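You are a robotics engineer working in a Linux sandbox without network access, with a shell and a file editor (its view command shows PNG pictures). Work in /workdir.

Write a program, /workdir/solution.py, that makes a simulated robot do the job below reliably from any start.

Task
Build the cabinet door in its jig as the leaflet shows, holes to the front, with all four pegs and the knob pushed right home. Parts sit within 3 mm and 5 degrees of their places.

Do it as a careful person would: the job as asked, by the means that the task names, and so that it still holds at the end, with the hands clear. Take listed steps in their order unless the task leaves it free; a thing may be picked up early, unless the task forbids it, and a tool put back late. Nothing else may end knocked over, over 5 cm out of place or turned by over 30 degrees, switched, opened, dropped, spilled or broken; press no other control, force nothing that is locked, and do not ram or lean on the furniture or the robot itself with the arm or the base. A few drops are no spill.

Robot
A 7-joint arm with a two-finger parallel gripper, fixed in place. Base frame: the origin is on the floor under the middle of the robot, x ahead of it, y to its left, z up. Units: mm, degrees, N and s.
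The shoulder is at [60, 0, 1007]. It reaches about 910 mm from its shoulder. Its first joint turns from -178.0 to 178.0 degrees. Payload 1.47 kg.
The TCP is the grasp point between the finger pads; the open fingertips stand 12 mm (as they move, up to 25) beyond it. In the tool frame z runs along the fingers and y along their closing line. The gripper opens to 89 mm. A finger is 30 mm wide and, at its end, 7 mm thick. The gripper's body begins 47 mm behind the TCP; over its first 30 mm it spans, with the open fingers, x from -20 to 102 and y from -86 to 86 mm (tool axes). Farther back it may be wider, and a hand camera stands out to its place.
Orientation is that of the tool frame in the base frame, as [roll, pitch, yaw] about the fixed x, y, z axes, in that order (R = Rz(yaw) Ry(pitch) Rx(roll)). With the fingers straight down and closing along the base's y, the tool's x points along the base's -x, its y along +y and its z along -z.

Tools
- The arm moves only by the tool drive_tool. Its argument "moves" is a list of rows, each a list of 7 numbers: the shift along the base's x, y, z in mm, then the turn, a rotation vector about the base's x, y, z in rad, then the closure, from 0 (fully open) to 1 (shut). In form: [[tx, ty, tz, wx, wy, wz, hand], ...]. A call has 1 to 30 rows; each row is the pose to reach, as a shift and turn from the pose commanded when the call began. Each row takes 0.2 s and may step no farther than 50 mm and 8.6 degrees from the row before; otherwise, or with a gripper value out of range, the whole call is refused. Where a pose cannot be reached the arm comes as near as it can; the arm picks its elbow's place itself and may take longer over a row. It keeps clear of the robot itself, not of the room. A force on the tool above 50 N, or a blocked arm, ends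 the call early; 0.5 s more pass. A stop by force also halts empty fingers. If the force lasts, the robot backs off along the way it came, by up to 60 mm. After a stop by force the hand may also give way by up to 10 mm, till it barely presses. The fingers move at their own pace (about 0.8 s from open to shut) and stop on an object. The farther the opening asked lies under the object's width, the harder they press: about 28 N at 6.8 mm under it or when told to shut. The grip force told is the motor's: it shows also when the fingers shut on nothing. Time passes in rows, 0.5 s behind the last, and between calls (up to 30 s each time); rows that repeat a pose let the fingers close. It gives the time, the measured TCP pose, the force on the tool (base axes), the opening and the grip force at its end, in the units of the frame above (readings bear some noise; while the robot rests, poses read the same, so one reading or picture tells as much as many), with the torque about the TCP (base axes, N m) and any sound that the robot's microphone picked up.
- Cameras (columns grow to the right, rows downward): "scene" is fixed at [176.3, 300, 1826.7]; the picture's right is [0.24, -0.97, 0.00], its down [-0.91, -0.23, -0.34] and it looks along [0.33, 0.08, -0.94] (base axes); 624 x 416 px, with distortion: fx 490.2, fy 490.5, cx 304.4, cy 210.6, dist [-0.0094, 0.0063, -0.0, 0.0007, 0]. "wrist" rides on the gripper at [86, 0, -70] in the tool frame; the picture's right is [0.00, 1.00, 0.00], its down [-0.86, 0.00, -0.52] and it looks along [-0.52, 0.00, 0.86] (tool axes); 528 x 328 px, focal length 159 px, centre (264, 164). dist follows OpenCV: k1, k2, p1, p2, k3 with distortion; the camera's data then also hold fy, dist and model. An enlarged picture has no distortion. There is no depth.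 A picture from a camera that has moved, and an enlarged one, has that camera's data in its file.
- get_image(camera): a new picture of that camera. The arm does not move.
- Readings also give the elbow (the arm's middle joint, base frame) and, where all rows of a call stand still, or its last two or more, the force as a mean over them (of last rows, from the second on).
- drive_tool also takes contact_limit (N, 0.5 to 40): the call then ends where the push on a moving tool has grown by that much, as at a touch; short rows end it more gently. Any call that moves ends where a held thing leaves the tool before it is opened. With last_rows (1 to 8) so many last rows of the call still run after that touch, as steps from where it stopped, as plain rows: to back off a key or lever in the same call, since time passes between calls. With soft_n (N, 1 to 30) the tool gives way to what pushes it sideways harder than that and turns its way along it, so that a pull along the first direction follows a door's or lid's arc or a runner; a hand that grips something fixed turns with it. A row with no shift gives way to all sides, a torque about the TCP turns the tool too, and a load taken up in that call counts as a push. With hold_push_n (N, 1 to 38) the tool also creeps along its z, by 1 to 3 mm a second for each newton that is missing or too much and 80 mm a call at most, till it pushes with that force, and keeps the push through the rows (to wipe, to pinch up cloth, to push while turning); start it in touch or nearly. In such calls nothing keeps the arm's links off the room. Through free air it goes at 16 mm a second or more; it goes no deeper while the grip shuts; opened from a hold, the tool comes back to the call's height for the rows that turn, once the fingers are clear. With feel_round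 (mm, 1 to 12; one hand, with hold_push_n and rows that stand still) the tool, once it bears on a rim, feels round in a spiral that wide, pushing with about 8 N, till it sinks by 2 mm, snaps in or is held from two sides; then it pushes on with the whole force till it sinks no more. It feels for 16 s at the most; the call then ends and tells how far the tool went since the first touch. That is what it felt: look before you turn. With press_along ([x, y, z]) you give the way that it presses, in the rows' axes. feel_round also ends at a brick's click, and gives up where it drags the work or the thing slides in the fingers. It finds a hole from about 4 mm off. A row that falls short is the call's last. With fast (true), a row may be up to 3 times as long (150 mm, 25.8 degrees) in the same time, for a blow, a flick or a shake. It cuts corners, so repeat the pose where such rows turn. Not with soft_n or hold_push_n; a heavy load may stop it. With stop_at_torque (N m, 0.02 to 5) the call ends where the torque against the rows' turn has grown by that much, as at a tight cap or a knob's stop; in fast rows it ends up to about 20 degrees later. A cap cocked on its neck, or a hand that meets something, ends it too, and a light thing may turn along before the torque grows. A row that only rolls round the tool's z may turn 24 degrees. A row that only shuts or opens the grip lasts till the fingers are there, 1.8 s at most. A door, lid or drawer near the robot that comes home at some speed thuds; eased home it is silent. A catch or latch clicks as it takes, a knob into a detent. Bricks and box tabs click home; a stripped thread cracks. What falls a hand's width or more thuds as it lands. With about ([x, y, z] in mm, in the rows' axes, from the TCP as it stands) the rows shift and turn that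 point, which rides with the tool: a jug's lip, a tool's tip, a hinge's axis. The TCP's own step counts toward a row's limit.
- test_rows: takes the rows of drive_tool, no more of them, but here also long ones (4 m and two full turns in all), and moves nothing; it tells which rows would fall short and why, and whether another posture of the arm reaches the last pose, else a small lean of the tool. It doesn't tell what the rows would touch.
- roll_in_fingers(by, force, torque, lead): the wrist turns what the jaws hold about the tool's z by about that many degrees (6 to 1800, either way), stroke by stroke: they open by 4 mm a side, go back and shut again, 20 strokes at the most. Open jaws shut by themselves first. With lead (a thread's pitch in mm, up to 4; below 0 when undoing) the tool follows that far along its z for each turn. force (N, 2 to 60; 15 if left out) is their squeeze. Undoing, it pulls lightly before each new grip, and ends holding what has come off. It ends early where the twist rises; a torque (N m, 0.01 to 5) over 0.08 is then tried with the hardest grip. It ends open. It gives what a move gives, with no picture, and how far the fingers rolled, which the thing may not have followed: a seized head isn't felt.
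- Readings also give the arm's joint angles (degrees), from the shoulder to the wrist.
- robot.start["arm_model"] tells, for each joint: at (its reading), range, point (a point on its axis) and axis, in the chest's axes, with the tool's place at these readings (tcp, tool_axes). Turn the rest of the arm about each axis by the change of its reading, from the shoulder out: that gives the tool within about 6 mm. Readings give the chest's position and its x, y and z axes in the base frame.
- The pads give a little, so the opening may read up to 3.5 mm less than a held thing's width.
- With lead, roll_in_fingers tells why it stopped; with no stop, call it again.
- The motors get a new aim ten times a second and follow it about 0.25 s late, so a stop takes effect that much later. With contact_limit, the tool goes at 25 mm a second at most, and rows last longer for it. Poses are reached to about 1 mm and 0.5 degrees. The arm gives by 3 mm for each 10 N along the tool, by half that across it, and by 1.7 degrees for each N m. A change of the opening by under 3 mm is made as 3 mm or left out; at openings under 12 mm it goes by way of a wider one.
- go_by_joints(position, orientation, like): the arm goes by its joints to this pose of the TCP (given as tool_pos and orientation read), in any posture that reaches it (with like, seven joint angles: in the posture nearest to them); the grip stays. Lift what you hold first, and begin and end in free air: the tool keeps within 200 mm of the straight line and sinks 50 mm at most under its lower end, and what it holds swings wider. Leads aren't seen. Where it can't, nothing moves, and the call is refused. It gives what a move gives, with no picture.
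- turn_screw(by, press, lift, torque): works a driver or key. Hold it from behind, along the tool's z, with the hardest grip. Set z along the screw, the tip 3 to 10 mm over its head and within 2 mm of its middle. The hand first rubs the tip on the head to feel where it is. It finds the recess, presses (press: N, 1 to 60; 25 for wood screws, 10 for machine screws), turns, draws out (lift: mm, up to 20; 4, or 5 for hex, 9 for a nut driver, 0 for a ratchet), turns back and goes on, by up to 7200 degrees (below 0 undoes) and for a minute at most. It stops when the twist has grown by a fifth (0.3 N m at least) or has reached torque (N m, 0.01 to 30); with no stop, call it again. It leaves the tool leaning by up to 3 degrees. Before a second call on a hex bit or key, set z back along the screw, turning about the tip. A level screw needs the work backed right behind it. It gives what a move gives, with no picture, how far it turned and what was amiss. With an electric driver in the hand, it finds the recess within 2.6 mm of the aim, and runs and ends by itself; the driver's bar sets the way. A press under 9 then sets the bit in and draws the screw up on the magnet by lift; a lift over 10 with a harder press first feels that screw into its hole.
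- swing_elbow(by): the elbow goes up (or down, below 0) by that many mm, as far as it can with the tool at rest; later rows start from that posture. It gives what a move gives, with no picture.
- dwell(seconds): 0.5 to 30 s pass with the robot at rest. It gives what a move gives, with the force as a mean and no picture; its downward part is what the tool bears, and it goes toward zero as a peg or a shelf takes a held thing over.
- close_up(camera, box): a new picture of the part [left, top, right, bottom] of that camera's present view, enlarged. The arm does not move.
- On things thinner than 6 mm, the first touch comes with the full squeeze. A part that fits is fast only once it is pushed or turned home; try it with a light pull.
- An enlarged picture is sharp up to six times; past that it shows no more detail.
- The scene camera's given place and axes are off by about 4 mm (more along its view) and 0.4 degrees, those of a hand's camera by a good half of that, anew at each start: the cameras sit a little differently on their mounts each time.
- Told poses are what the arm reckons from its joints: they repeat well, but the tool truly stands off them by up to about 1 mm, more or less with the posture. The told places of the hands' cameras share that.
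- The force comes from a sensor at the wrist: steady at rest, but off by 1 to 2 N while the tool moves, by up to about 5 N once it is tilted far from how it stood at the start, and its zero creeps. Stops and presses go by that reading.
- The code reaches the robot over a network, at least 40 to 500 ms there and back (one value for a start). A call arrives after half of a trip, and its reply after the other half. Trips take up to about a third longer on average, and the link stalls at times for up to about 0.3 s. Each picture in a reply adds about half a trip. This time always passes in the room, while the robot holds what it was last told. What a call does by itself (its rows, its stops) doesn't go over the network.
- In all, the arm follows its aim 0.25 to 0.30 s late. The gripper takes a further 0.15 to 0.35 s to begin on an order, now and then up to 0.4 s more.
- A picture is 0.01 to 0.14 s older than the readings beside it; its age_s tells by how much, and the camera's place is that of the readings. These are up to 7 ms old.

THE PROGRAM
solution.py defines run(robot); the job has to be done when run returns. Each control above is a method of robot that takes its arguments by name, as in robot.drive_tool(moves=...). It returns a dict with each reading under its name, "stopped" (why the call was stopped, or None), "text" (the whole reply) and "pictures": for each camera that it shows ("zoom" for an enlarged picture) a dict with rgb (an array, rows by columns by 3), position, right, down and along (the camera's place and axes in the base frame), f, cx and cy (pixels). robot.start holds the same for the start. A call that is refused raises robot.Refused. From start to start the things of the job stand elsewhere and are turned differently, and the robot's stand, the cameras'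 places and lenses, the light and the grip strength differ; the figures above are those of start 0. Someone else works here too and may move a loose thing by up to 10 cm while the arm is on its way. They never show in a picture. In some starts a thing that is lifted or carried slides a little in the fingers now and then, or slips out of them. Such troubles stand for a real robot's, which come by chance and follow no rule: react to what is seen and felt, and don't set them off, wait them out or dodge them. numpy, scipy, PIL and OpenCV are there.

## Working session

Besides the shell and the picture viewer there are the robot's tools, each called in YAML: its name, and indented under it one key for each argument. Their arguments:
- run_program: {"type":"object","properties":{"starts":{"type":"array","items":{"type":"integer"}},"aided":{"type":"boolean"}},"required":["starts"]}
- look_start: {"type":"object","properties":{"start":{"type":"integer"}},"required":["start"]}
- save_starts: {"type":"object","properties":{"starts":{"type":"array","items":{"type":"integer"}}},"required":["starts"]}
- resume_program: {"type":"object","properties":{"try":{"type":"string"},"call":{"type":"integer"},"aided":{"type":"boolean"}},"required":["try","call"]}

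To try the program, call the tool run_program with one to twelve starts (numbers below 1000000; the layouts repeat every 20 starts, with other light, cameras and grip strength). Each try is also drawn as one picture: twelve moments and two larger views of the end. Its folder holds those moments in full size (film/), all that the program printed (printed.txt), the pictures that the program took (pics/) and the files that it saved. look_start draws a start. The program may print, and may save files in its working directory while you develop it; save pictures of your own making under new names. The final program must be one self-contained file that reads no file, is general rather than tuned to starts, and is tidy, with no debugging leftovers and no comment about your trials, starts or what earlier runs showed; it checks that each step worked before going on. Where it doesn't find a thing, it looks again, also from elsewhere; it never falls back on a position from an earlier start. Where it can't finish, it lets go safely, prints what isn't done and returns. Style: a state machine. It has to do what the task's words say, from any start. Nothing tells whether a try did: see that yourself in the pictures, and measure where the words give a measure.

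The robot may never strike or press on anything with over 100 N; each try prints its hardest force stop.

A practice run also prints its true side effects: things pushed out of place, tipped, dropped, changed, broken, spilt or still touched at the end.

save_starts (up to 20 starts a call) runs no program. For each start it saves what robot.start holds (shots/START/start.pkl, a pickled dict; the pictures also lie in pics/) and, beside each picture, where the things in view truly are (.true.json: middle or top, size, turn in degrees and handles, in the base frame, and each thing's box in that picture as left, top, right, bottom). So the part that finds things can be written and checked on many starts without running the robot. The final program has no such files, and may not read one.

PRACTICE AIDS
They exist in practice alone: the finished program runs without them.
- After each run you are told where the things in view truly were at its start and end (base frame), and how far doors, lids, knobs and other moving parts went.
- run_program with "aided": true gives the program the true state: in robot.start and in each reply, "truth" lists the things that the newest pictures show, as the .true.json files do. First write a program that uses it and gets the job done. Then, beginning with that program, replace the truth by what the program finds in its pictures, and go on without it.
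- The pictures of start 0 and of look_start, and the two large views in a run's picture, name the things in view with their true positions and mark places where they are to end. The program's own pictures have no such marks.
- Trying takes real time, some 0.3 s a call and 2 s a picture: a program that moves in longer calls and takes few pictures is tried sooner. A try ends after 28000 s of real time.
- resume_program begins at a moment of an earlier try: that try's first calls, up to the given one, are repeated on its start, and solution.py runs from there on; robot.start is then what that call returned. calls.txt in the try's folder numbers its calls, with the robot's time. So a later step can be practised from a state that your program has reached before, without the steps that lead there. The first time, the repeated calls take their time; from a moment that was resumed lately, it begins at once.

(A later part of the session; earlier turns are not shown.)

```bash
cd /workdir && cat src/65_plan.py src/37_leaflet.py
```

```text
# ---------------------------------------------------------------------------
# Planning: which part to take, in which grip, and where to put it
# ---------------------------------------------------------------------------

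HOVER = 60.0        # how far behind a grip the hand stops to look
STAND_OFF = 7.0     # how far before an opening a part is lined up
SPARE_PLACES = list(itertools.product((100, 30, 0, -30, -100), (-110, -95, -125, -80, -140, -155)))   # before the jig


@dataclass(eq=False)
class Berth:
    """A place for a part, and the way into it, in the axes of the thing that takes it."""

    host: Thing
    seat: np.ndarray
    way: np.ndarray
    mouth: float            # how far from the seat the part has to enter
    lead: np.ndarray        # from where it is brought before the mouth
    final: bool = False     # it is the part's place in the door
    early: float = 0.0      # how far before the seat the part may be let go

    def __post_init__(self):
        self.nominal = self.host.pose

    def pose(self, out=0.0):
        return self.host.pose @ shift(*(-out * self.way)) @ self.seat

    @property
    def inward(self):
        return self.host.pose[:3, :3] @ self.way

    @property
    def porch(self):
        return self.host.pose @ shift(*(self.lead - (self.mouth + STAND_OFF) * self.way)) @ self.seat

    @property
    def give(self):
        """How far the host yields to a push."""
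        return DOOR_GIVE * (self.seat[2, 3] - 70) * self.way[1]

    def proud(self, part):
        """How far a part is from being right in."""
        return (self.seat[:3, 3] - apply(inv(self.host.pose), part.place)) @ self.way

    def holds(self, part, slack=0.0):
        """Whether a part is in the mouth, or within `slack` mm of it."""
        return apart(part.pose, self.pose())[0] < self.mouth + slack


@dataclass(eq=False)
class Plan:
    part: Thing
    start: np.ndarray       # the part's pose, among those that its symmetry allows
    grip: Grip
    tipped: bool = False    # the grip tips the part into that pose
    berth: Berth = None
    gap: float = 0.0        # the opening with which the hand comes to the part

    def pick(self):
        return self.start @ self.grip.pose

    @property
    def hover(self):
        return self.pick @ shift(z=-HOVER)


def slant_cost(tool):
    """A hand is best that closes level and points down, or else away from the robot."""
    return 20 * (1 + tool[2, 2]) + 60 * abs(tool[2, 1]) + 20 * max(0, -tool[:2, 2] @ unit(tool[:2, 3]))


def turning_cost(a, b):
    return 2 * (3 - np.sum(a[:3, :3] * b[:3, :3]))


def moving_cost(a, b):
    turning = turning_cost(a, b)
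    return turning + 3 * (turning > 0.1) + np.linalg.norm((a - b)[:3, 3]) / 30


def cheapest(options, surcharge):
    """Of (cost, option) pairs, the one that costs least with its surcharge, or (inf, None)."""
    best = (np.inf, None)
    for cost, option in sorted(options, key=first):
        if cost >= best[0]:
            break
        cost += surcharge(option)
        if cost < best[0]:
            best = (cost, option)
    return best


class Planner:
    """Plans the next move of one of the leaflet's steps."""

    def __init__(self, arm, bench, step):
        self.arm, self.bench, self.step = arm, bench, step
        self.postures, self.openings, self.failed = {}, {}, []
        door = joined(bench.door, bench.jig.pose) if bench.door else copy.copy(bench.jig)
        self.home = Berth(door, step.seat, Y if step.kind.plug else -Z, step.kind.mouth, -50 * Y, final=True)
        self.homes = [self.home]
        if step.kind.shape is PANEL:        # if it can't be lifted over the rails' tenons, it may pass between them
            self.home.early = 24
            self.homes.append(replace(self.home, mouth=118, early=18))
        if step.kind.shape is KNOB_STILE:   # with a finger under it, it can be set on the tenons' ends
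            self.homes.append(replace(self.home, early=18))

    def posture(self, pose):
        """The cost of the easiest posture that reaches a pose, and the wrist's roll in it."""
        key = (*(pose[:3, :3] * 8).round().ravel(), *(pose[:3, 3] / 6).round())
        if key not in self.postures:
            kinematics, fixed = self.arm.kinematics, [self.bench.bounds, *self.bench.door]
            self.postures[key] = min([(cost, joints[6]) for cost, joints in kinematics.postures(pose)
                                      if Limbs(kinematics, joints).clearance(fixed, 16) > 15], default=(np.inf, 0))
        return self.postures[key]

    def strain(self, pose):
        """What it costs the arm to reach a pose; infinite if it can't."""
        return max(0.0, self.posture(pose)[0] - 15) / 2 + 2 * max(0.0, 10 - self.arm.kinematics.slack(pose))

    def opening(self, part, pose, grip, rooms=(16, 10, 5)):
        """The widest useful opening with which the hand gets to and from a part at a pose, or 0."""
        tool, others = pose @ grip.pose, self.bench.obstacles(but=part)
        if tool[2, 2] > 0.1 or hand_at(tool, grip.width).clearance(others, 1) < 1:
            return 0
        others += [Thing(part.shape, pose)] * (part is not self.arm.held)
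        for room in rooms:
            gap = max(grip.width + room, 13)
            if all(hand_at(tool @ shift(z=-back), gap).clearance(others, 1) >= 1 for back in (0, 12, 30, HOVER)):
                return gap
        return 0

    def barred(self, part, poses):
        """Whether another loose part is in a part's way at one of these poses."""
        others = [other for other in self.bench.loose if other is not part]
        return any(Thing(part.shape, pose).clearance(others, 0) < -2.5 for pose in poses)

    def shortfall(self, part, grip, berth):
        """How far before its seat a part must be let go, for want of room for the hand; infinite if too far."""
        outs = np.arange(0, berth.early + 1 + 8 * (part is self.arm.held), 3)
        return next((out for out in outs if self.opening(part, berth.pose(out), grip)), np.inf)

    def placing_cost(self, part, grip, berth):
        """What it costs to bring a part into a berth; infinite if the hand can't."""
        before = berth.pose(berth.mouth + STAND_OFF) @ grip.pose
        cost = self.shortfall(part, grip, berth) if self.arm.kinematics.slack(before) > 0 else np.inf
        if cost < np.inf:
            cost += max(self.strain(berth.porch @ grip.pose), self.strain(before)) + 40 * (berth in self.homes[1:])
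        return cost + 16 * (cost < np.inf and self.strain(shift(z=25) @ before) == np.inf)

    def spare_places(self, part, attitude):
        """(room, berth) for a part on the bench, the roomiest first."""
        berths = [Berth(copy.copy(self.bench.jig), shift(x, y) @ resting(part.shape, attitude), -Z, 0, 20 * Z)
                  for x, y in SPARE_PLACES]
        rooms = [Thing(part.shape, berth.pose()).clearance(self.bench.things(but=part), 45) for berth in berths]
        return sorted(zip(rooms, berths), key=lambda entry: -entry[0])

    def free_slots(self, part):
        rack, seats = self.bench.slots(part.shape)
        others = [thing for thing in self.bench.things(but=part) if thing is not rack]
        return [Berth(copy.copy(rack), seat @ yaw, -Z, 0 if part.shape is PEG else 28, 20 * Z)
                for seat in seats for yaw in turns(Z, 2)
                if part.shape is not KNOB and Thing(part.shape, rack.pose @ seat).clearance(others, 5) >= 5]

    def ledges(self, part):
        """Berths that leave room for a finger under a stile: the jig's rear blocks, or the rails' tenons."""
        if part.shape is not self.step.kind.shape:
            return []
        if self.bench.door:
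            return [replace(self.homes[-1], seat=self.step.seat @ turn(Z, 180), final=False)]
        leaning = shift(0, 34.5, 80) @ turn(X, -12) @ shift(0, FACE, 22.5)
        return [Berth(copy.copy(self.bench.jig), leaning @ yaw, -Z, 0, 20 * Z) for yaw in turns(Z, 2)]

    def perches(self, part):
        """Groups of berths where a part can be set down for a new grip, the best first."""
        spare = [[berth for attitude in attitudes for room, berth in self.spare_places(part, attitude)[:2] if room > 6]
                 for attitudes in self.bench.kinds[part.shape].perches]
        yield from [spare[0], self.ledges(part), spare[1]] if part.shape in STILES else [self.free_slots(part), *spare]

    def stances(self, part):
        """A part's pose; for an upright panel also that tipped toward the robot, as far as its slot lets it."""
        foot = shift(*part.place[:2], BENCH_TOP + 17) @ turned_like(self.bench.jig.pose)
        upright = part.shape is PANEL and abs(part.pose[2, 1]) < 0.025
        return [part.pose] + [foot @ turn(X, 3.5) @ inv(foot) @ part.pose] * bool(upright)

    def _best(self, parts, grips, berths, useful=lambda berth: True):
        """The cheapest plan that takes one of the parts to one of the useful berths, or None."""
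        useful = functools.lru_cache(maxsize=None)(useful)
        scene = np.array([part.pose for part in self.bench.loose]).tobytes()
        seats = [(berth.pose(), berth) for berth in berths]
        slants = {grip: [(slant_cost(seat @ grip.pose), berth) for seat, berth in seats if seat[2] @ grip.pose[:, 2] < 0.1]
                  for grip in grips}
        least = {grip: min(map(first, options)) for grip, options in slants.items() if options}

        def berth_cost(part, grip, berth):
            cost = self.placing_cost(part, grip, berth) + turning_cost(berth.pose(), self.home.pose())
            return cost if cost < np.inf and useful(berth) else np.inf

        @functools.lru_cache(maxsize=None)
        def placing(part, grip):
            return cheapest(slants[grip], lambda berth: berth_cost(part, grip, berth))

        def surcharge(plan):
            key = (scene, plan.start.tobytes(), plan.grip)
            if key not in self.openings:
                self.openings[key] = self.arm.kinematics.slack(plan.pick) > 0 and self.opening(
                    plan.part, plan.start, plan.grip, (24, 18) if plan.tipped else (16, 10, 5))
            plan.gap = self.openings[key]
            cost, plan.berth = placing(plan.part, plan.grip) if plan.gap else (np.inf, None)
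            if plan.berth:
                roll = self.posture(plan.berth.porch @ plan.grip.pose)[1] - self.posture(plan.pick)[1]
                cost += abs(roll) / 30 + 2 * max(plan.grip.width + 16 - plan.gap, 0)
                cost += max(self.strain(plan.hover), self.strain(plan.pick)) - least[plan.grip]
            return cost

        parts = [part for part in parts if not self.barred(part, [shift(z=z) @ part.pose for z in range(6, 70, 4)])]
        starts = [(part, pose @ symmetry, pose is not part.pose) for part in parts for pose in self.stances(part)
                  for symmetry in self.bench.kinds[part.shape].symmetries]
        plans = [Plan(part, start, grip, tipped) for part, start, tipped in starts for grip in least
                 if start[2] @ grip.pose[:, 2] < 0.1]
        return cheapest([(plan.grip.cost + least[plan.grip] + 8 * plan.tipped + slant_cost(plan.pick)
                          + moving_cost(self.arm.pose, plan.pick), plan) for plan in plans], surcharge)[1]

    def _homeward(self, parts, groups):
        """A plan to the door, else to a perch from which one leads on, among so many groups; or None."""
        way_in = [self.home.pose(out) for out in np.arange(0, self.home.mouth + 2 * STAND_OFF, 4)]
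        plan = self._best([part for part in parts if not self.barred(part, way_in)], self.step.kind.grips, self.homes)
        for part in parts:
            for rank, berths in zip(range(0 if plan else groups), self.perches(part)):
                if plan := self._via(part, berths, lambda: self._homeward([part], rank)):
                    break
        return plan

    def _leads_on(self, part, berth, sequel):
        """Whether a function finds a plan once a part has been put into a berth."""
        pose, part.pose = part.pose, berth.pose()
        self.bench.let_settle(part)
        plan, part.pose = sequel(), pose
        return plan is not None

    def _via(self, part, berths, sequel):
        """A plan that takes a part to one of the berths, such that a function then finds a plan; or None."""
        handles = self.bench.kinds[part.shape].handles
        return self._best([part], handles, berths, lambda berth: self._leads_on(part, berth, sequel))

    def _drag(self, part):
        """A plan that slides a part under the shut fingertips to where it has the most room, or None."""
        jig, things, obstacles = self.bench.jig.pose, self.bench.things(but=part), self.bench.obstacles(but=part)

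        def room(way):
            moved = Thing(part.shape, shift(*way) @ part.pose)
            return moved.clearance(things, 30) if apply(inv(jig), moved.corners)[:, 1].min() > -200 else -np.inf

        def passable(way, tool):
            return all(room(share * way) > min(room(0 * way), 0) - 1.5 and self.strain(shift(*share * way) @ tool) < 60
                       and hand_at(shift(*share * way) @ tool, 0).clearance(obstacles, 2) > 1.5
                       for share in np.linspace(0, 1, 5))

        top = shift(*part.place[:2], part.corners[:, 2].max()) @ turned_like(jig)
        tools = [top @ grip_at(-ahead * Y, downward(yaw, tilt), 0, 0, 15 * bool(tilt)).pose
                 for ahead in (0, 12) for tilt in (0, 15, 30) for yaw in (0, 90, -90, 180)]
        ways = [far * (jig @ yaw)[:3, 0] for yaw in turns(Z, 8) for far in (15, 25, 40, 60, 90, 130)]
        gains = [(room(way) - room(0 * way) - np.linalg.norm(way) / 20, way) for way in ways]
        for (gain, way), tool in itertools.product(sorted(gains, key=first, reverse=True), tools):
            if gain > 2 and passable(way, tool) and self.strain(tool @ shift(z=-HOVER)) < 60:
                berth = Berth(copy.copy(self.bench.jig), inv(jig) @ shift(*way) @ part.pose, -Z, 0, 0 * Z)
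                return Plan(part, part.pose, Grip(inv(part.pose) @ tool, 0), berth=berth)
        return None

    def _onward(self, parts):
        """A plan that brings one of the parts nearer to the door, if need be by dragging it; or None."""
        if plan := self._homeward(parts, 3):
            return plan
        for plan in filter(None, map(self._drag, parts)):
            if self._leads_on(plan.part, plan.berth, lambda: self._homeward([plan.part], 2)):
                return plan
        return None

    def plan(self):
        """Bring a part of the step's kind nearer to the door, or else move a part that is in its way."""
        parts = self.bench.stock(self.step.kind)
        if plan := self._onward(parts):
            return plan
        seated = Thing(self.step.kind.shape, self.home.pose())
        for other in self.bench.loose:
            if other.clearance([seated] + [part for part in parts if part is not other], 45) < 45:
                for berths in self.perches(other):
                    if plan := self._via(other, berths, lambda: self._onward(parts)):
                        return plan
        if plan := next(filter(None, map(self._drag, parts)), None):
            return plan
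        raise Trouble(f'there is no way to grip the {self.step.name}')

    def stops(self, porch):
        """The hand's poses on the way to a porch.

        The tray is near the bench's edge, so what is taken there goes behind it first; the knob is turned there."""
        arm, part, tray = self.arm, self.arm.held, self.bench.fixtures[TRAY]
        x, y, _ = apply(inv(tray.pose), part.place)
        if not self.bench.kinds[part.shape].plug or x < -150 or y > 30:
            return []
        place = shift(*apply(tray.pose, [min(x, 0), 45, 80]))
        ends = [(arm.pose, arm.joints[6])]
        ends += [(porch @ arm.grip.pose, self.posture(porch @ arm.grip.pose)[1])] * (part.shape is KNOB)
        stops = [(place @ turned_like(tool @ arm.in_hand) @ arm.grip.pose, roll) for tool, roll in ends]
        return [stop for stop, roll in stops if self.strain(stop) < 15 and abs(self.posture(stop)[1] - roll) < 120
                and arm.clearance(stop, self.bench.obstacles(but=part), arm.ROOM) >= arm.ROOM]

    def plan_anew(self, failed):
        """For the part in the hand: a plan to a berth in place of a failed one, mostly for a new grip; or None."""
        arm, part = self.arm, self.arm.held
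        grips = [Grip(symmetry @ arm.grip.pose, arm.gap) for symmetry in self.bench.kinds[part.shape].symmetries]
        untried = self.homes if failed.final and self.placing_cost(part, arm.grip, failed) == np.inf else []
        self.failed.append(failed.pose())
        for berths in itertools.chain([untried], self.perches(part)) if len(self.failed) < 4 else []:
            berths = [berth for berth in berths
                      if berth.final or all(apart(berth.pose(), pose)[0] > 9 for pose in self.failed)]
            options = [(slant_cost(berth.pose() @ grip.pose), Plan(part, arm.pose @ inv(grip.pose), grip, berth=berth))
                       for grip in grips for berth in berths]
            if plan := cheapest(options, lambda plan: self.placing_cost(part, plan.grip, plan.berth))[1]:
                return plan
        return None


# ---------------------------------------------------------------------------
# The parts' kinds, and the leaflet's steps
# ---------------------------------------------------------------------------

@dataclass(eq=False)
class Grip:
    pose: np.ndarray        # the tool's pose on the part
    width: float
    cost: float = 0.0


@dataclass(eq=False)
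class Kind:
    shape: Shape
    symmetries: list        # turns that leave it as it is
    rests: list             # turns in which it lies still
    grips: list             # grips in which it can be fitted
    handles: list           # grips in which it can only be moved
    perches: list           # groups of turns in which to set it down for a new grip, the best first
    head: Grip              # where the shut fingers press it home
    mouth: float            # how far from its seat it has to enter an opening
    plug: bool = False      # it is a tight fit and goes in from the front, not from above


@dataclass(eq=False)
class Step:
    name: str
    kind: Kind
    seat: np.ndarray        # the part's pose on the jig
    part: Thing = None      # the part that sits there
    done: bool = False      # it was seen to be right home


def grip_at(point, attitude, width, depth, aside=0.0, cost=0.0):
    """The grip that has a point `depth` behind the fingertips and `aside` from their middle."""
    return Grip(shift(*point) @ attitude @ shift(-aside, 0, depth - fingertip(width)), width, cost)


def fan(axes, width, points, tilts=range(0, 360, 18), cost=0.0):
    """Grips that close along the x of `axes`, from several directions, with more or less of the pads."""
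    pads = [(12, 0), (7, 0), (2.5, 0)] + [(depth, aside * side) for side in SIDES for depth, aside in
                                         ((1.5, 3), (7, 7), (4, 7), (7, 12), (3, 12), (1.5, 14))]
    attitudes = [axes @ downward(yaw, tilt) for yaw in (0, 180) for tilt in tilts]
    return [grip_at(point, attitude, width, depth, aside, cost + 10 * rank + 60 / min(depth, 16 - abs(aside)))
            for rank, point in enumerate(points) for attitude in attitudes for depth, aside in pads]


def turns(axis, count):
    return [turn(axis, 360 * k / count) for k in range(count)]


def yawed(attitudes, count=2):
    return [yaw @ attitude for attitude in attitudes for yaw in turns(Z, count)]


UPRIGHT = np.eye(4)
HALF_TURNS = [UPRIGHT, turn(Z, 180), turn(X, 180), turn(Y, 180)]
ALONG_X, ALONG_Y, ALONG_Z = UPRIGHT, turn(Z, 90), turn(Y, 90)
SLANTS = np.array([18, 36, 54])     # tilts that lower the camera
KNOB_LEAN = 17.6        # how far the stem of a lying knob points down


def top_grips(top, places, depths):
    return [grip_at([x, 0, top], downward(yaw), 19, depth, cost=abs(x) / 3 + 200 / depth - 200 / depths[0])
            for depth in depths for yaw in (-90, 90) for x in places]


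def stiles(shape, mouth):
    along = [[x, 0, 0] for x in (0, 35, -35, 65, -65)]
    wide = fan(ALONG_Z, 45, along, cost=20)
    handles = fan(ALONG_Y, 19, along) + fan(ALONG_Y, 19, [[0, 0, z] for z in (12, -12, 20.5, -20.5)]) + wide
    perches = [yawed([UPRIGHT]), yawed([turn(X, 90), turn(X, -90)])]
    return Kind(shape, [UPRIGHT], turns(X, 4), top_grips(22.5, (0, 18, -18), (38, 22, 11)) + wide, handles, perches,
                grip_at([0, 0, 22.5], downward(), 0, 0), mouth)


def rails(shape, symmetries):
    grips = top_grips(55, [0], (32, 22, 11))
    for tilts, cost in ((SLANTS, 10), (-SLANTS, 22)):
        grips += fan(ALONG_Y, 19, [[0, 0, 40]], tilts, cost) + fan(ALONG_X, 45, [[0, 0, 35], [0, 0, 10]], tilts, cost)
    points = [[0, 0, 0], [0, 0, 35]]
    rests = [turn(X, 90), turn(Y, 90), turn(Y, -90)]
    perches = [yawed([turn(Z, 90) @ rests[0], *rests[1:]])]
    return Kind(shape, symmetries, rests, grips, fan(ALONG_X, 45, points) + fan(ALONG_Y, 19, points), perches,
                grip_at([0, 0, 83], downward(), 0, 0), 28)


def panels():
    grips = [grip_at([x, 0, z], downward(yaw, tilt), 6, 12, cost=(x ** 2 + (z - 28) ** 2) / 40 + abs(tilt) / 5)
             for x in (0, 11, -11, 28, -28) for z in (18, 28, 38, 50) for tilt in range(-40, 41, 8) for yaw in (-90, 90)]
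    handles = grips + fan(ALONG_Y, 6, [[0, 0, 48], [34, 0, 48], [34, 0, 25]], cost=20)
    return Kind(PANEL, HALF_TURNS, [turn(X, 90)], grips, handles, [],
                grip_at([0, 0, 62.5], downward(), 0, 0), 146)


def pegs():
    symmetries = [end @ roll for end in turns(Z, 2) for roll in turns(Y, 4)]
    grips = [grip_at([0, -1, z], downward(0, 25), 8, 0, -15, 3 * (z + 2)) for z in np.arange(-2, 3.6, 0.5)]
    handles = fan(ALONG_X, 8, [[0, 0, 0], [0, 9, 0]]) + fan(ALONG_Y, 34, [[0, 0, 0]], (-18, 0, 18), 30)
    return Kind(PEG, symmetries, [UPRIGHT], grips, handles, [],
                grip_at([0, -17, -1], downward(0, 30), 0, 0, -15), 15, plug=True)


def knobs():
    grips = [grip_at([0, -12, 0], downward(0, tilt), 28, depth, aside, abs(tilt - 15) / 3 + 2 * (12 - depth - aside))
             for depth in (12.5, 10, 7.5) for aside in (-2, -9, -12) for tilt in (0, 9, KNOB_LEAN, 30, 45)]
    return Kind(KNOB, turns(Y, 24), [turn(X, -KNOB_LEAN), turn(X, 90)], grips, fan(ALONG_X, 28, [[0, -12, 0]]),
                [yawed([turn(X, -KNOB_LEAN), turn(X, 9)], 4)], grip_at([0, -20.5, 0], downward(0, 30), 0, 0, -15),
                12, plug=True)


def leaflet():
    """The steps, in their order."""
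    end_rail, panel, peg = rails(END_RAIL, turns(X, 2)), panels(), pegs()
    return [Step('hinge stile', stiles(HINGE_STILE, 40), shift(0, 0, 62.5)),
            Step('left rail', end_rail, shift(-RAIL_X, 0, 140)),
            Step('middle rail', rails(MIDDLE_RAIL, HALF_TURNS), shift(0, 0, 140)),
            Step('right rail', end_rail, shift(RAIL_X, 0, 140) @ turn(Z, 180)),
            Step('left panel', panel, shift(-PANEL_X, 0, 139.5)),
            Step('right panel', panel, shift(PANEL_X, 0, 139.5)),
            Step('knob stile', stiles(KNOB_STILE, 28), shift(0, 0, 217.5)),
            Step('lower left peg', peg, shift(-RAIL_X, -11.5, 70)),
            Step('lower right peg', peg, shift(RAIL_X, -11.5, 70)),
            Step('upper left peg', peg, shift(-RAIL_X, -11.5, 210)),
            Step('upper right peg', peg, shift(RAIL_X, -11.5, 210)),
            Step('knob', knobs(), shift(70, -18, 222))]
```

```bash
cd /workdir && cat src/32_spot.py src/35_hand.py src/60_bench.py
```

```text
# ---------------------------------------------------------------------------
# Searching: where a shape lies, by a swarm of guesses that climb to what the views show
# ---------------------------------------------------------------------------

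BEARINGS = 12
LEEWAYS = (4, 2, 1)     # pixels by which an edge may be missed, from the first guesses to the last
CHANCE = np.random.default_rng(0)


def patch(pose, x, y):
    """A level area on which things may lie."""
    return Thing(Shape([box(x, y, [-300, 0])]), pose)


def resting(shape, pose):
    """The pose raised or lowered till the shape lies on the plane z = 0."""
    return shift(z=-apply(pose, shape.corners)[:, 2].min()) @ pose


def nudges(shifts, turns):
    poses = np.tile(np.eye(4), (len(turns), 1, 1))
    poses[:, :3, 3], poses[:, :3, :3] = shifts, Rotation.from_rotvec(turns, degrees=True).as_matrix()
    return poses


@functools.lru_cache(maxsize=36)
def edge_maps(view, leeway):
    """For each of some bearings: how clear, in percent, an edge of that bearing runs within `leeway` pixels."""
    slopes = np.stack(np.gradient(view.image, axis=(1, 0)), axis=-1)
    xx, xy, yy = (cv2.GaussianBlur(np.sum(slopes[..., a] * slopes[..., b], axis=2), (0, 0), 0.8)
                  for a, b in ((0, 0), (0, 1), (1, 1)))
    contrast = np.sqrt(np.hypot(xx - yy, 2 * xy)) / view.grain
    clear = np.clip(np.log(contrast / 2.5 + 1e-6) / 1.5, 0, 1) * (contrast >= 1.1 * cv2.blur(contrast, (5, 5)))
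    twice = np.arctan2(-2 * xy, yy - xx)
    disc = cv2.getStructuringElement(cv2.MORPH_ELLIPSE, (2 * leeway + 1,) * 2)
    maps = [clear * np.cos(twice - 2 * np.pi * k / BEARINGS).clip(0) ** 4 for k in range(BEARINGS)]
    return np.uint8([100 * cv2.GaussianBlur(cv2.dilate(one, disc), (0, 0), 0.9 * leeway) + 0.5 for one in maps])


class Evidence:
    """A view, made ready to be asked about many points at once."""

    def __init__(self, view, wood, things):
        self.view, self.likeness = view, view.likeness(wood)
        cells = np.stack(np.meshgrid(*(np.arange(1.5, size + 2, 3) for size in view.size)), axis=-1)
        rays = np.dstack([(cells - view.centre) / view.focal, np.ones(cells.shape[:2])]).reshape(-1, 3)
        ends = apply(view.pose, 2000 * rays)
        depths = 2000 * np.min([thing.entry(view.pose[:3, 3], ends) for thing in [*things, view.hand]], axis=0)
        depths = np.kron(depths.reshape(cells.shape[:2]), np.ones((3, 3)))
        self.depths = np.pad(depths[3:view.size[1] - 3, 3:view.size[0] - 3], 3) * (1 - view.veil)

    def locate(self, points):
        """The cells of points (x, y, z first, in the camera's axes), and whether no known thing hides them."""
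        depths = np.maximum(points[2], 1)
        cells = tuple((points[k] / depths * self.view.focal[k] + self.view.centre[k])
                      .clip(0, self.view.size[k] - 1).astype(int) for k in (1, 0))
        return cells, depths < self.depths[cells]


class Swarm:
    """Looks for a shape in some views, among known things."""

    def __init__(self, views, shape, things):
        self.views, self.shape, self.things = views, shape, things
        self.evidence = [Evidence(view, shape.wood, things) for view in views]
        odds = np.cumsum(shape.lengths ** 0.6 * np.minimum(1, 8 * shape.lengths / shape.radius) * shape.crease)
        edge = np.searchsorted(odds, np.linspace(0.005, 0.995, 80) * odds[-1])
        self.marks, self.ways = spread_along(shape.edges, np.bincount(edge, minlength=len(odds)))
        self.sides = shape.sides[edge]
        inner = (self.marks - 2.5 * unit(self.sides.sum(axis=1)))[self.sides.any(axis=(1, 2))]
        self.inner = np.vstack([inner[::2], inner[1::6] / 2])

    def colour(self, poses, points):
        """For each pose: how well the points suit the wood, and the share of them that is in sight."""
        like = seen = 0
        for evidence in self.evidence:
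            cells, shown = evidence.locate(self._local(evidence, poses, points, 1))
            like, seen = like + evidence.likeness[cells] * shown, seen + shown
        unseen = 0.02 * len(points) * (len(self.views) - 0.9)
        return np.array([(like.sum(axis=1) / (seen.sum(axis=1) + unseen)) ** 2, np.mean(seen > 0, axis=1)])

    def outline(self, poses, leeway):
        """For each pose: the share of the shape's edges that are found."""
        found = seen = 0
        for evidence in self.evidence:
            eyes = np.einsum('nij,ni->nj', poses[:, :3, :3], evidence.view.pose[:3, 3] - poses[:, :3, 3])
            facing = [eyes @ side.T >= np.sum(side * self.marks, axis=1) for side in self.sides.transpose(1, 0, 2)]
            points, ways = (self._local(evidence, poses, *some) for some in ((self.marks, 1), (self.ways, 0)))
            cells, shown = evidence.locate(points * (1 - 3 / np.maximum(points[2], 5)))
            shown &= facing[0] | facing[1]
            runs = ways[:2] * points[2] - points[:2] * ways[2]
            bearings = np.round(np.arctan2(runs[1], runs[0]) * BEARINGS / np.pi).astype(int) % BEARINGS
            found += np.sum(edge_maps(evidence.view, leeway)[(bearings, *cells)] * shown, axis=1, dtype=float)
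            seen += shown.sum(axis=1)
        return found / 100 / (seen + 3 * len(self.evidence))

    @staticmethod
    def _local(evidence, poses, points, weight):
        relative = np.float32(inv(evidence.view.pose) @ poses)[:, :3].transpose(1, 0, 2)
        return relative @ np.float32(np.column_stack([points, np.full(len(points), weight)]).T)

    def rate(self, poses, leeway):
        return self.colour(poses, self.inner).prod(axis=0) * (0.05 * leeway + self.outline(poses, leeway))

    def scatter(self, rests, area, height=0.0):
        """Guesses on an area in these rests; with a height, also guesses above it and in any attitude."""
        count = 30000
        rests = np.array([resting(self.shape, rest) for rest in rests])
        which = CHANCE.integers(len(rests), size=10 * count)
        places = CHANCE.uniform(area.shape.low, area.shape.high, (len(which), 3))
        places[:, 2] = rests[which, 2, 3] + CHANCE.exponential(height, len(which)) * (CHANCE.random(len(which)) < 0.7)
        places = apply(area.pose, places)
        odds = np.concatenate([self.colour(nudges(some, 0 * some), np.zeros((1, 3)))[0] ** 3 + 1e-9
                               for some in np.array_split(places, 10)])
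        chosen = CHANCE.choice(len(places), count, p=odds / odds.sum())
        tumbles = CHANCE.normal(size=(count, 3)) * CHANCE.choice([0, 20, 90], (count, 1)) * bool(height)
        yaws = nudges(-rests[which[chosen], :3, 3], np.outer(CHANCE.uniform(0, 360, count), Z))
        return nudges(places[chosen], tumbles) @ yaws @ rests[which[chosen]]

    def _distinct(self, poses, scores, count, distance):
        """The best poses that put the shape's corners so far apart."""
        moments = np.einsum('nij,j,nkj->nik', poses[:, :3, :3], self.shape.high - self.shape.low, poses[:, :3, :3])
        middle = (self.shape.corners.mean(axis=0) + self.inner.mean(axis=0)) / 2
        traits = np.hstack([poses[:, :3, 3] + poses[:, :3, :3] @ middle, moments.reshape(-1, 9) / 3])
        kept, order = [], np.argsort(-scores)
        while len(order) and len(kept) < count:
            kept.append(order[0])
            order = order[np.linalg.norm(traits[order] - traits[order[0]], axis=1) > distance]
        return poses[kept]

    def climb(self, poses, free, normal=Z):
        """The best poses near these guesses, the best first; unless `free`, they move only in a plane."""
        odds = np.concatenate([self.colour(some, self.inner).prod(axis=0) for some in np.array_split(poses, 10)])
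        poses = poses[np.argsort(-odds)[:3000]]
        scores = self.rate(poses, LEEWAYS[0])
        for leeway, count in zip(LEEWAYS, (80, 36, 16)):
            stride = leeway * np.sqrt(self.shape.radius) / 7
            poses = self._distinct(poses, scores, count, 3 + 1.5 * stride)
            for _ in range(14):
                steps = stride * CHANCE.normal(size=(len(poses), 12, 6)) * CHANCE.random((len(poses), 12, 6)) ** 2
                steps[:, 0] = 0
                steps[..., 3:] /= self.shape.levers
                steps = np.einsum('nij,nksj->nksi', poses[:, :3, :3], steps.reshape(len(poses), 12, 2, 3))
                bound = steps[:, 8 * free:]
                bound[:] = bound * [[1], [0]] - bound @ np.outer(normal, normal)
                brood = np.repeat(poses, 12, axis=0)
                moves = nudges(*steps.reshape(-1, 2, 3).transpose(1, 0, 2))
                brood[:, :3, :3], brood[:, :3, 3] = moves[:, :3, :3] @ brood[:, :3, :3], (brood + moves)[:, :3, 3]
                scores = self.rate(brood, leeway).reshape(-1, 12)
                poses, scores = brood[12 * np.arange(len(poses)) + scores.argmax(axis=1)], scores.max(axis=1)
        return list(self._distinct(poses, scores, 10, 5))

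    def examine(self, pose, level, play=2.5):
        """Measure the shape near a pose, at which it may be known to lie level; return (rating, thing)."""
        thing = Thing(self.shape, pose)
        unsure = doubt(2, 2 / self.shape.levers)
        if level:
            unsure = doubt([play, play, 0.7], np.array([50, 50, 200]) / self.shape.radius, inv(turned_like(pose)))
        support = measure(self.views, [thing], self.things, {thing: unsure}, 5).support
        overlap = thing.clearance(self.things, 0)
        sunk = min(Thing(self.shape, shift(z=-drop) @ thing.pose).clearance(self.things, 0) for drop in (6, 12))
        borne = overlap > -3 and sunk < overlap - 0.5
        return borne * support * self.colour(thing.pose[None], self.inner)[0, 0], thing


# ---------------------------------------------------------------------------
# The hand, in tool axes
# ---------------------------------------------------------------------------

FULL_GAP = 88.8


def fingertip(gap):
    """How far the fingertips stand beyond the TCP: they swing on 55 mm links."""
    return np.sqrt(55 ** 2 - (gap / 2 - 8.9) ** 2) - 30.04


@functools.lru_cache(maxsize=None)
def hand_shape(gap):
    tip, pad = fingertip(gap), gap / 2
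    solids = [Solid(np.vstack([box_corners(span(42), span(106), [-45]),
                               box_corners(span(70), span(110), [-125])])),
              Solid(np.vstack([ring(44, z, 8)[:, [0, 2, 1]] for z in (-125, -300)])),
              Solid(np.vstack([box_corners([70, 111], span(38), [-60, -100]),
                               box_corners([36], span(20), [-125])])),
              box([-57, -30], span(36), [-116, -78])]
    for side in SIDES:
        solids += [box(span(31), [side * pad, side * (pad + 7)], [tip - 46, tip]),
                   box(span(18), [side * (pad + 7), side * (pad + 13)], [tip - 46, tip - 8]),
                   Solid(np.vstack([box_corners(span(30), [side * (pad + 4), side * (pad + 18)], [tip - 40]),
                                    box_corners(span(30), [side * 14, side * (0.6 * pad + 58)], [-62, -95])]))]
    return Shape(solids)


def hand_at(pose, gap):
    return Thing(hand_shape(round(gap)), pose)


def downward(yaw=0.0, tilt=0.0):
    """The hand pointing down with its camera toward -y, then tilted to point toward +y, then yawed."""
    return turn(Z, yaw) @ turn(X, tilt) @ frame(-Y, -X, -Z, [0, 0, 0])


# ---------------------------------------------------------------------------
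# What is known about the bench
# ---------------------------------------------------------------------------

SEEN = 0.3      # the rating from which on a thing counts as seen


def first(entry):
    return entry[0]


def find_level(views, shape, area, things):
    """The fixture of a shape that stands on an area, or None."""
    swarm = Swarm(views, shape, [area, *things])
    poses = swarm.climb(swarm.scatter([UPRIGHT], area), free=False)
    rating, thing = max((swarm.examine(pose @ yaw, level=True) for pose in poses[:4] for yaw in turns(Z, 2)), key=first)
    return thing if rating > SEEN else None


def hollowness(views, thing, others):
    """Above zero if the views show dark where a thing should have holes and grooves; below if they don't."""
    total = 0.0
    for view, (middle, outward, across) in itertools.product(views, HOLLOWS[thing.shape]):
        points = apply(thing.pose, middle + np.outer([-6.8, 6.8, -1.5, 0, 1.5], across))
        pixels, depth = view.project(points)
        facing = unit(view.pose[:3, 3] - points[3]) @ thing.pose[:3, :3] @ outward
        if facing > max(0.2, 0.35 * depth[3] / view.focal[0]) and view.shows(points, others).all():
            light = view.read(view.image, pixels).mean(axis=1)
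            total += np.clip((light[:2].min() - light[2:].min()) / 5 - 1, -1, 1)
    return total


class Bench:
    def __init__(self, jig, steps):
        self.jig, self.steps = jig, steps
        self.kinds = {step.kind.shape: step.kind for step in steps}
        self.top = patch(jig.pose, [-480, 680], [-215, 165])
        self.bounds = Thing(Shape([box(span(3000), [-230, 900], [-300, 0]),
                                   box(span(3000), [165, 900], [0, 270])]), jig.pose)
        self.fixtures = {JIG: jig}
        self.loose = []
        self.phantoms = []      # parts that were not there at a closer look

    @property
    def door(self):
        return [step.part for step in self.steps if step.part]

    def things(self, but=None):
        return [thing for thing in [*self.fixtures.values(), *self.door, *self.loose] if thing is not but]

    def obstacles(self, but=None):
        return [self.bounds] + self.things(but)

    def stock(self, kind):
        return [part for part in self.loose if part.shape is kind.shape]

    def missing(self, kind):
        return sum(step.kind is kind and not step.part for step in self.steps) - len(self.stock(kind))

    def slots(self, shape):
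        """The fixture that holds parts of a shape, and their seats on it."""
        if shape in (END_RAIL, MIDDLE_RAIL):
            return self.fixtures[RAIL_RACK], [shift(0, y, 89) for y in ((-80, 80) if shape is END_RAIL else [0])]
        if shape is PANEL:
            return self.fixtures[PANEL_RACK], [shift(0, y, 68.5) for y in (-35, 35)]
        if shape is PEG:
            return self.fixtures[TRAY], [shift(x, 0, 26) for x in range(-95, 40, 10)]
        return self.fixtures[TRAY], [shift(82.5, 0, 32.5) @ turn(X, -90)] if shape is KNOB else []

    def settled(self, part):
        """The pose in which a part lies level on what is right under it, or None."""
        kind, attitude, others = self.kinds[part.shape], turned_like(part.pose), self.obstacles(but=part)
        ups = [(attitude @ symmetry @ inv(rest))[:3, 2] for rest in kind.rests for symmetry in kind.symmetries]
        up = max(ups, key=lambda up: up[2])
        lean = np.degrees(np.arccos(min(up[2], 1)))
        pose = shift(*part.place[:2]) @ resting(part.shape, turn(unit(np.cross(up, Z)), lean) @ attitude)
        levels = np.unique(np.round(4 * np.concatenate([fixture.corners[:, 2] for fixture in self.fixtures.values()])))
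        for level in levels[np.abs(levels / 4 + pose[2, 3] - part.place[2]) < 6] / 4:
            if lean < 35 and abs(Thing(part.shape, shift(z=level - 3) @ pose).clearance(others, 0) + 3) < 0.4:
                return shift(z=level) @ pose
        return None

    # -- Bringing it up to date --

    def let_settle(self, part):
        pose = self.settled(part)
        part.pose = part.pose if pose is None else pose

    def find_fixtures(self, views):
        """Find the racks and the tray, and bring the views in line with them; tell whether all are found."""
        new = [shape for shape in (RAIL_RACK, PANEL_RACK, TRAY) if shape not in self.fixtures]
        for shape in new:
            if fixture := find_level(views, shape, self.top, self.obstacles()):
                if shape is PANEL_RACK:     # it is square, and its slots run along the jig
                    fixture.pose = min((fixture.pose @ yaw for yaw in turns(Z, 4)),
                                       key=lambda pose: apart(pose, self.jig.pose)[1])
                self.fixtures[shape] = fixture
        doubts = {view.mount: doubt(0.7, 0.2) for view in views}
        doubts.update({self.fixtures[shape]: doubt([2, 2, 0.3], [0, 0, 1]) for shape in new if shape in self.fixtures})
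        measure(views, list(self.fixtures.values()), self.things(), doubts, 3)
        return len(self.fixtures) == 4

    def sightings(self, swarm, poses):
        """(rating, part) for what the views show near these poses: lying anyhow, standing in a slot, or level."""
        rack, seats = self.slots(swarm.shape)
        slots, found = [rack.pose @ seat @ flip for seat in seats for flip in HALF_TURNS], []
        for pose in poses:
            rating, part = swarm.examine(pose, level=False)
            found.append((0.85 * rating, part))
            near = [slot for slot in slots for guess in (pose, part.pose) if np.less(apart(slot, guess), [5, 3]).all()]
            if near and swarm.shape is not PEG:
                found.append(swarm.examine(near[0], level=True, play=0.6))
            elif (level := self.settled(part)) is not None:
                found.append(swarm.examine(level, level=True))
        return found

    def add(self, swarm, poses, least):
        """Add the missing parts that the views show near these poses."""
        found = []
        for rating, part in self.sightings(swarm, poses):
            disproved = sum(phantom.shape is part.shape and apart(phantom.pose, part.pose)[0] < 8
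                            for phantom in self.phantoms)
            found.append((rating * 0.8 ** disproved, part))
        for rating, part in sorted(found, key=first, reverse=True):
            counted = any(other.shape.distance(apply(inv(other.pose), [part.place]), 1) < 1 for other in self.loose)
            apart_enough = not counted and part.clearance(self.loose, 0) > -3
            if rating > least and self.missing(self.kinds[part.shape]) and apart_enough:
                self.loose.append(part)

    def right_way(self, views, part, shape, known):
        """(score, pose) for the half turn in which a shape's holes and grooves best suit the views of a part."""
        poses = [part.pose @ flip for flip in HALF_TURNS]
        scores = [hollowness(views, Thing(shape, pose), self.things(but=part))
                  + 0.2 * np.diag(inv(self.jig.pose) @ pose)[1:3].sum() for pose in poses]
        scores[0] += part in known and shape is part.shape
        return max(zip(scores, poses), key=first)

    def take_stock(self, views):
        """Find all loose parts anew: where they were, in their slots, or anywhere on the bench."""
        for part in self.loose[:]:
            rating, seen = Swarm(views, part.shape, self.obstacles(but=part)).examine(part.pose, level=True)
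            if rating < 1.3 * SEEN or np.abs(seen.corners - part.corners).max() > 3 or part in self.phantoms:
                self.loose.remove(part)
        known, kinds = self.loose[:], sorted(self.kinds.values(), key=lambda kind: -kind.shape.radius)
        for anywhere, least in ((False, 0.8 * SEEN), (True, 1.4 * SEEN), (True, SEEN)):
            for kind in kinds:
                rack, seats = self.slots(kind.shape)
                if self.missing(kind) and (anywhere or seats and kind.shape is not PEG):
                    swarm = Swarm(views, kind.shape, self.obstacles())
                    poses = [rack.pose @ shift(y=-lean) @ seat @ turn(X, lean) for seat in seats for lean in (0, -4, 4)]
                    if anywhere:
                        poses = swarm.climb(swarm.scatter(kind.rests, self.top, 40), free=True)
                    self.add(swarm, poses, least)
        pair = [part for part in self.loose if part.shape in STILES]
        shapes = max(itertools.permutations([part.shape for part in pair]), key=lambda shapes: sum(
            self.right_way(views, part, shape, known)[0] for part, shape in zip(pair, shapes)))
        for part, shape in zip(pair, shapes):
            part.shape = shape
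        for part in self.loose:
            if part.shape in HOLLOWS:
                part.pose = self.right_way(views, part, part.shape, known)[1]

    def confirm(self, views, part):
        """Measure a loose part anew; tell whether it is there."""
        swarm = Swarm(views, part.shape, self.obstacles(but=part))
        self.loose.remove(part)
        found = self.sightings(swarm, [part.pose])
        if max(found, key=first)[0] < 0.55:
            strays = CHANCE.normal(size=(2, 3000, 3)) * CHANCE.random((3000, 1))
            guesses = part.pose @ nudges(12 * strays[0], 12 * strays[1] / part.shape.levers)
            found += [(0.9 * rating, seen) for rating, seen in self.sightings(swarm, swarm.climb(guesses, True)[:4])]
        self.loose.append(part)
        rating, seen = max(found, key=first)
        if rating > 0.8 * SEEN:
            part.pose = seen.pose
        else:
            self.phantoms.append(part)
        return part not in self.phantoms
```

```bash
cd /workdir && cat src/50_arm.py; export OMP_NUM_THREADS=1; (python3 tools/held.py PANEL 0 > /tmp/h0.txt 2>&1 &  python3 tools/held.py PANEL 15 > /tmp/h15.txt 2>&1; wait; cat /tmp/h0.txt /tmp/h15.txt)
```

```text
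# ---------------------------------------------------------------------------
# Moving and looking
# ---------------------------------------------------------------------------

class Trouble(Exception):
    """A step did not work."""


class Slip(Trouble):
    """What the fingers held has left them."""


class NoWay(Trouble):
    """The hand can't get to a pose."""


class Limbs:
    """The arm in a posture, as a string of balls."""

    RADIUS = 62.0

    def __init__(self, kinematics, joints):
        self.tool, points, axes = kinematics.forward(joints)
        forearm = points[4] - np.array([[300, 0], [170, 0], [70, 55], [0, 55]]) @ axes[4:6]
        knees = [points[1], points[3], *forearm, apply(self.tool, [0, 0, -270])]
        self.allowed = kinematics.allows(joints, points)
        self.centres = np.vstack([np.linspace(a, b, 4, endpoint=False) for a, b in zip(knees[1:], knees)])

    def clearance(self, things, enough):
        return min(thing.shape.distance(apply(inv(thing.pose), self.centres), enough + self.RADIUS)
                   for thing in things) - self.RADIUS


class Arm:
    """The robot's moves. `aim` is the pose commanded, `pose` the pose measured."""

    ROOM = 14.0         # the clearance kept on long ways
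    STIFFNESS = 2.0     # N a mm, about
    CLUTTER = patch(shift(z=BENCH_TOP + 45), span(4000), span(4000))       # what may lie about unknown
    # Postures on the way: how much of the first joint's and of the others' turns is done, and how far it is raised.
    DETOURS = [None, (0.5, 0.5, 12), (0, 1, 0), (1, 0, 0), (0, 0.5, 20), (1, 0.5, 20)]

    def __init__(self, robot):
        self.robot, self.kinematics = robot, Kinematics(robot.start)
        self.held = None        # the thing in the fingers
        self.in_hand = None     # its pose in tool axes
        self.snapped = False    # a snap has been heard
        self._note(robot.start)
        self.aim, self.closure = self.pose, 0.0
        self.readings = 1       # on how many readings the aim rests

    @property
    def grip(self):
        return Grip(inv(self.in_hand), self.gap)

    def call(self, control, **arguments):
        try:
            return getattr(self.robot, control)(**arguments)
        except self.robot.Refused as refusal:
            raise Trouble(f'{control} was refused: {refusal}') from None

    def _note(self, reply):
        self.pose = shift(*reply['tool_pos'])
        self.pose[:3, :3] = Rotation.from_euler('xyz', reply['orientation'], degrees=True).as_matrix()
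        self.joints, self.force = np.array(reply['joint angles']), np.array(reply['ft_force'])
        self.gap = reply['finger_gap']
        if self.held:
            self.held.pose = self.pose @ self.in_hand

    def _arrive(self, reply, goal):
        """Take in a move's reply; tell whether the move ran to its end."""
        self._note(reply)
        self.snapped |= 'snap' in reply['text']
        touched = 'as much as was asked' in (reply['stopped'] or '')
        if self.held and (self.gap < 2 or 'left the tool' in reply['text']):
            self.aim, self.readings, self.held = self.pose, 0, None
            raise Slip('the part has left the fingers')
        if touched:
            way = six_of(inv(self.aim) @ goal)
            share = six_of(inv(self.aim) @ self.pose)[:3] @ way[:3] / max(way[:3] @ way[:3], 1.0)
            self.aim, self.readings = self.aim @ nudge(share * way), 0
        elif reply['stopped'] or 'out of reach' in reply['text']:
            self.aim, self.readings = self.pose, 0
            raise Trouble(reply['stopped'] or 'a pose is out of reach')
        else:
            self.aim = goal
        return not touched

    def rest(self):
        """Take the aim, which shifts when the hand gives way to a touch, from how the tool stands in free air."""
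        self.readings = min(self.readings + 1, 6)
        self.aim = self.aim @ nudge(six_of(inv(self.aim) @ self.pose) / self.readings)

    def follow(self, poses, limit=None):
        """Go through poses, one a row; False if a touch of `limit` N ended the move."""
        options = {'contact_limit': float(limit)} if limit else {}
        for some in np.array_split(poses, 1 + len(poses) // 25):
            rows = [[*(pose - self.aim)[:3, 3].tolist(), *np.radians(six_of(pose @ inv(self.aim))[3:]).tolist(),
                     self.closure] for pose in some]
            if not self._arrive(self.call('drive_tool', moves=rows, **options), some[-1]):
                return False
        return True

    def drive(self, goal, pace=25.0, limit=None):
        """Go straight to a pose at `pace` mm a row."""
        distance, angle = apart(self.aim, goal)
        shares = np.linspace(0, 1, 2 + int(max(distance / pace, angle / 6)))[1:]
        return self.follow([self.aim @ nudge(share * six_of(inv(self.aim) @ goal)) for share in shares], limit)

    def shove(self, way, force, far, idle):
        """Push on by up to `far` mm till a force is felt, keeping to the line while the arm bends; then ease off.

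        `idle` is the force read in free air. Tells whether the force was reached."""
        start, attitude, pushed = self.pose[:3, 3], turned_like(self.aim), False
        for _ in range(int(far / 2 + force)):
            gone, felt = self.pose[:3, 3] - start, self.force - idle
            pushed = -felt @ way >= force
            if pushed or gone @ way > far:
                break
            aside = np.cross(way, np.cross(0.8 * (felt / self.STIFFNESS - gone), way)).clip(-1.5, 1.5)
            ahead = np.clip((force + felt @ way) / self.STIFFNESS, 1.5, 3)
            self.drive(shift(*(aside + ahead * way)) @ self.aim)
        self.drive(shift(*self.pose[:3, 3]) @ attitude, 5)
        return pushed

    def swing(self, first, last, straight):
        """Go from one stop (pose, joints) to the next, so that the joints come to stand as it says."""
        misses = [six_of(inv(self.kinematics.forward(joints)[0]) @ pose) for pose, joints in (first, last)]
        way = np.hstack([list(self.kinematics.way(first[1], last[1], 40, straight)), np.linspace(*misses, 40)])

        def poses(way):
            return [self.kinematics.forward(point[:7])[0] @ nudge(point[7:]) for point in way]

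        rows = np.cumsum([0] + [max(np.divide(apart(a, b), [40, 7])) for a, b in itertools.pairwise(poses(way))])
        even = np.linspace(0, rows[-1], 2 + int(rows[-1]))[1:]
        self.follow(poses(np.transpose([np.interp(even, rows, column) for column in way.T])))

    def set_gap(self, gap):
        closure = float(np.clip(1 - gap / FULL_GAP, 0, 1))
        if closure != self.closure:
            self.closure = closure
            self.drive(self.aim)

    def clearance(self, pose, things, enough):
        """The clearance of the hand and of what it holds at a pose, up to `enough`."""
        enough = hand_at(pose, self.gap).clearance(things, enough)
        return Thing(self.held.shape, pose @ self.in_hand).clearance(things, enough) if self.held else enough

    def _roomy(self, pose, things):
        """Whether the hand is well clear at a pose, and what it holds would be clear after sliding down."""
        return (self.clearance(pose, [self.CLUTTER, *things], self.ROOM) >= self.ROOM
                and not (self.held and self.clearance(shift(z=-25) @ pose, things, 0) < 0))

    def _exits(self, pose, joints, things):
        """The roomy stops (pose, joints) at a pose, straight above it, and above it toward the robot."""
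        stops, least = [(pose, joints)], self.clearance(pose, things, 0.5) - 0.5
        for way in (Z, Z - 0.6 * unit(pose[:3, 3] * [1, 1, 0])):
            raised = joints
            for rise in (25, 50, 85, 125, 170, 220, 280):
                above = shift(*(rise * way)) @ pose
                raised = self.kinematics.solve(above, raised, relax=False)
                if raised is None or self.clearance(above, things, 0) < least:
                    break
                stops.append((above, raised))
            else:
                break
        return [stop for stop in stops if self._roomy(stop[0], things)]

    def _swings_freely(self, first, last, straight, things):
        count = 3 + int(np.abs((last - first) * [3, 3, 2, 2, 1.5, 1.5, 1]).max() / 6)
        path = (Limbs(self.kinematics, joints) for joints in self.kinematics.way(first, last, count, straight))
        return all((limbs.allowed or not straight) and self._roomy(limbs.tool, things)
                   and limbs.clearance(things, self.ROOM) > self.ROOM - 0.1 for limbs in path)

    def _route(self, goal, things):
        """A free way to a pose: its stops (over the present pose, perhaps a detour, over the goal), and if it is straight.

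        What is held goes straight if it can, so as to stay over the bench."""
        ups = self._exits(self.aim, self.joints, things)
        postures = sorted(self.kinematics.postures(goal),
                          key=lambda entry: entry[0] + np.abs(entry[1] - self.joints).max() / (30 if self.held else 70))
        for _, posture in postures:
            downs = self._exits(goal, posture, things)
            pairs = sorted(itertools.product(ups, downs), key=lambda pair: pair[0][0][2, 3] + pair[1][0][2, 3])
            manners = [(None, True)] * bool(self.held) + [(detour, False) for detour in self.DETOURS]
            for (detour, straight), (up, down) in itertools.product(manners, pairs):
                stops = [up, down]
                if detour:
                    slewed, bent, raised = detour
                    between = up[1] + np.r_[slewed, [bent] * 6] * (down[1] - up[1]) - raised * np.eye(7)[1]
                    stops.insert(1, (self.kinematics.forward(between)[0], between))
                if all(self._swings_freely(a[1], b[1], straight, things) for a, b in zip(stops, stops[1:])):
                    return stops, straight
        raise NoWay('there is no free way' if postures else 'a pose is out of reach')

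    def travel(self, goal, things):
        """Go to a pose through free air: up, across and down, as low as things allow."""
        self.rest()
        stops, straight = self._route(goal, things)
        if apart(self.aim, stops[0][0])[0] > 1:
            self.drive(stops[0][0])
        for first, last in zip(stops, stops[1:]):
            self.swing(first, last, straight)
        planned, present = (self.kinematics.forward(joints)[1][3] for joints in (stops[-1][1], self.joints))
        if np.linalg.norm(planned - present) > 50 and present[2] < planned[2]:
            self._arrive(self.call('swing_elbow', by=float(planned[2] - present[2] + 10)), self.aim)
        self.rest()
        if apart(self.aim, goal)[0] > 2:
            self.drive(goal, 15)
            self.rest()


class Eyes:
    def __init__(self, robot, arm):
        self.arm = arm
        self.mounts = {'wrist': Mount(sees_arm=False), 'scene': Mount(sees_arm=True)}
        self.whole = {name: View(robot.start['pictures'][name], mount) for name, mount in self.mounts.items()}
        self.on_hand = inv(arm.pose) @ self.whole['wrist'].told

    def look(self, camera, points, border=8.0):
        """An enlarged picture of these points and `border` mm round them."""
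        arm, whole = self.arm, self.whole[camera]
        if camera == 'wrist':
            whole.told = arm.pose @ self.on_hand
        pixels, depth = whole.project(np.asarray(points, float))
        room = border * whole.focal[0] / np.maximum(depth[:, None], 50)
        low = (pixels - room).min(axis=0).clip(0, whole.size)
        high = (pixels + room).max(axis=0).clip(0, whole.size)
        half = whole.size / 2 * np.clip(((high - low) / whole.size).max(), 1 / 6, 0.99)
        middle = np.clip((low + high) / 2, half, whole.size - half)
        frame_box = np.r_[middle - half, middle + half].round().astype(int).tolist()
        picture = arm.call('close_up', camera=camera, box=frame_box)['pictures']['zoom']
        return View(picture, self.mounts[camera], hand_at(arm.pose, arm.gap))


029_start152 183 before [-0.4 -0.3 -0.1] after [-6.   0.1  5.7] tilt 24 cam [ 56.   0. 138.]
029_start152 277 before [-10.3   0.8   8.6] after [-10.3   0.1   8.5] tilt 32 cam [ 48.  -0. 138.]
59 mean [0.79 0.5  1.23] x>2: 2 x>4: 2
026_start100 178 before [-0.3  1.  12.8] after [1.3 1.3 3.5] tilt -32 cam [106.   0.  63.]
026_start117 177 before [ 7.3 -0.  11.3] after [ 0.3 -0.3  3.9] tilt 14 cam [ 64.  -0. 155.]
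027_start122 138 before [ 6.2 -1.  13.5] after [-0.7 -0.2 12.8] tilt -0 cam [-86.  -0. 111.]
027_start123 191 before [ 4.9 -0.4  7.9] after [-0.5 -0.1  4.8] tilt 0 cam [ 86.   0. 111.]
027_start129 140 before [ 1.6  0.9 17.7] after [-2.4  0.5  3.1] tilt -0 cam [-86.  -0. 111.]
028_start141 140 before [-1.8  0.3 14.5] after [-1.1  0.5  4.2] tilt 0 cam [-86.   0. 111.]
028_start151 141 before [ 1.2 -0.1 12.8] after [-1.2  0.7 10.6] tilt -0 cam [-86.   0. 111.]
029_start152 153 before [ 1.8 -0.3 12.7] after [-1.8 -0.6  5.1] tilt -32 cam [-106.   -0.   53.]
029_start152 183 before [-4.5  0.4 11.2] after [-5.8  0.2  7.7] tilt 24 cam [ 56.   0. 138.]
029_start152 277 before [-12.9   0.9  25.4] after [-13.9   0.2  13.3] tilt 32 cam [ 48.  -0. 138.]
029_start154 176 before [-5.2  0.6 18.7] after [-5.6 -0.1  8.1] tilt 24 cam [ 45.  -0. 138.]
029_start156 144 before [ 4.8  0.3 19.2] after [2.  0.2 5.9] tilt -32 cam [106.  -0.  63.]
029_start157 193 before [-3.5  0.1  7.3] after [-0.  -0.3  3.9] tilt 16 cam [ 60.   0. 121.]
59 mean [1.07 0.5  2.78] x>2: 4 x>4: 3
```

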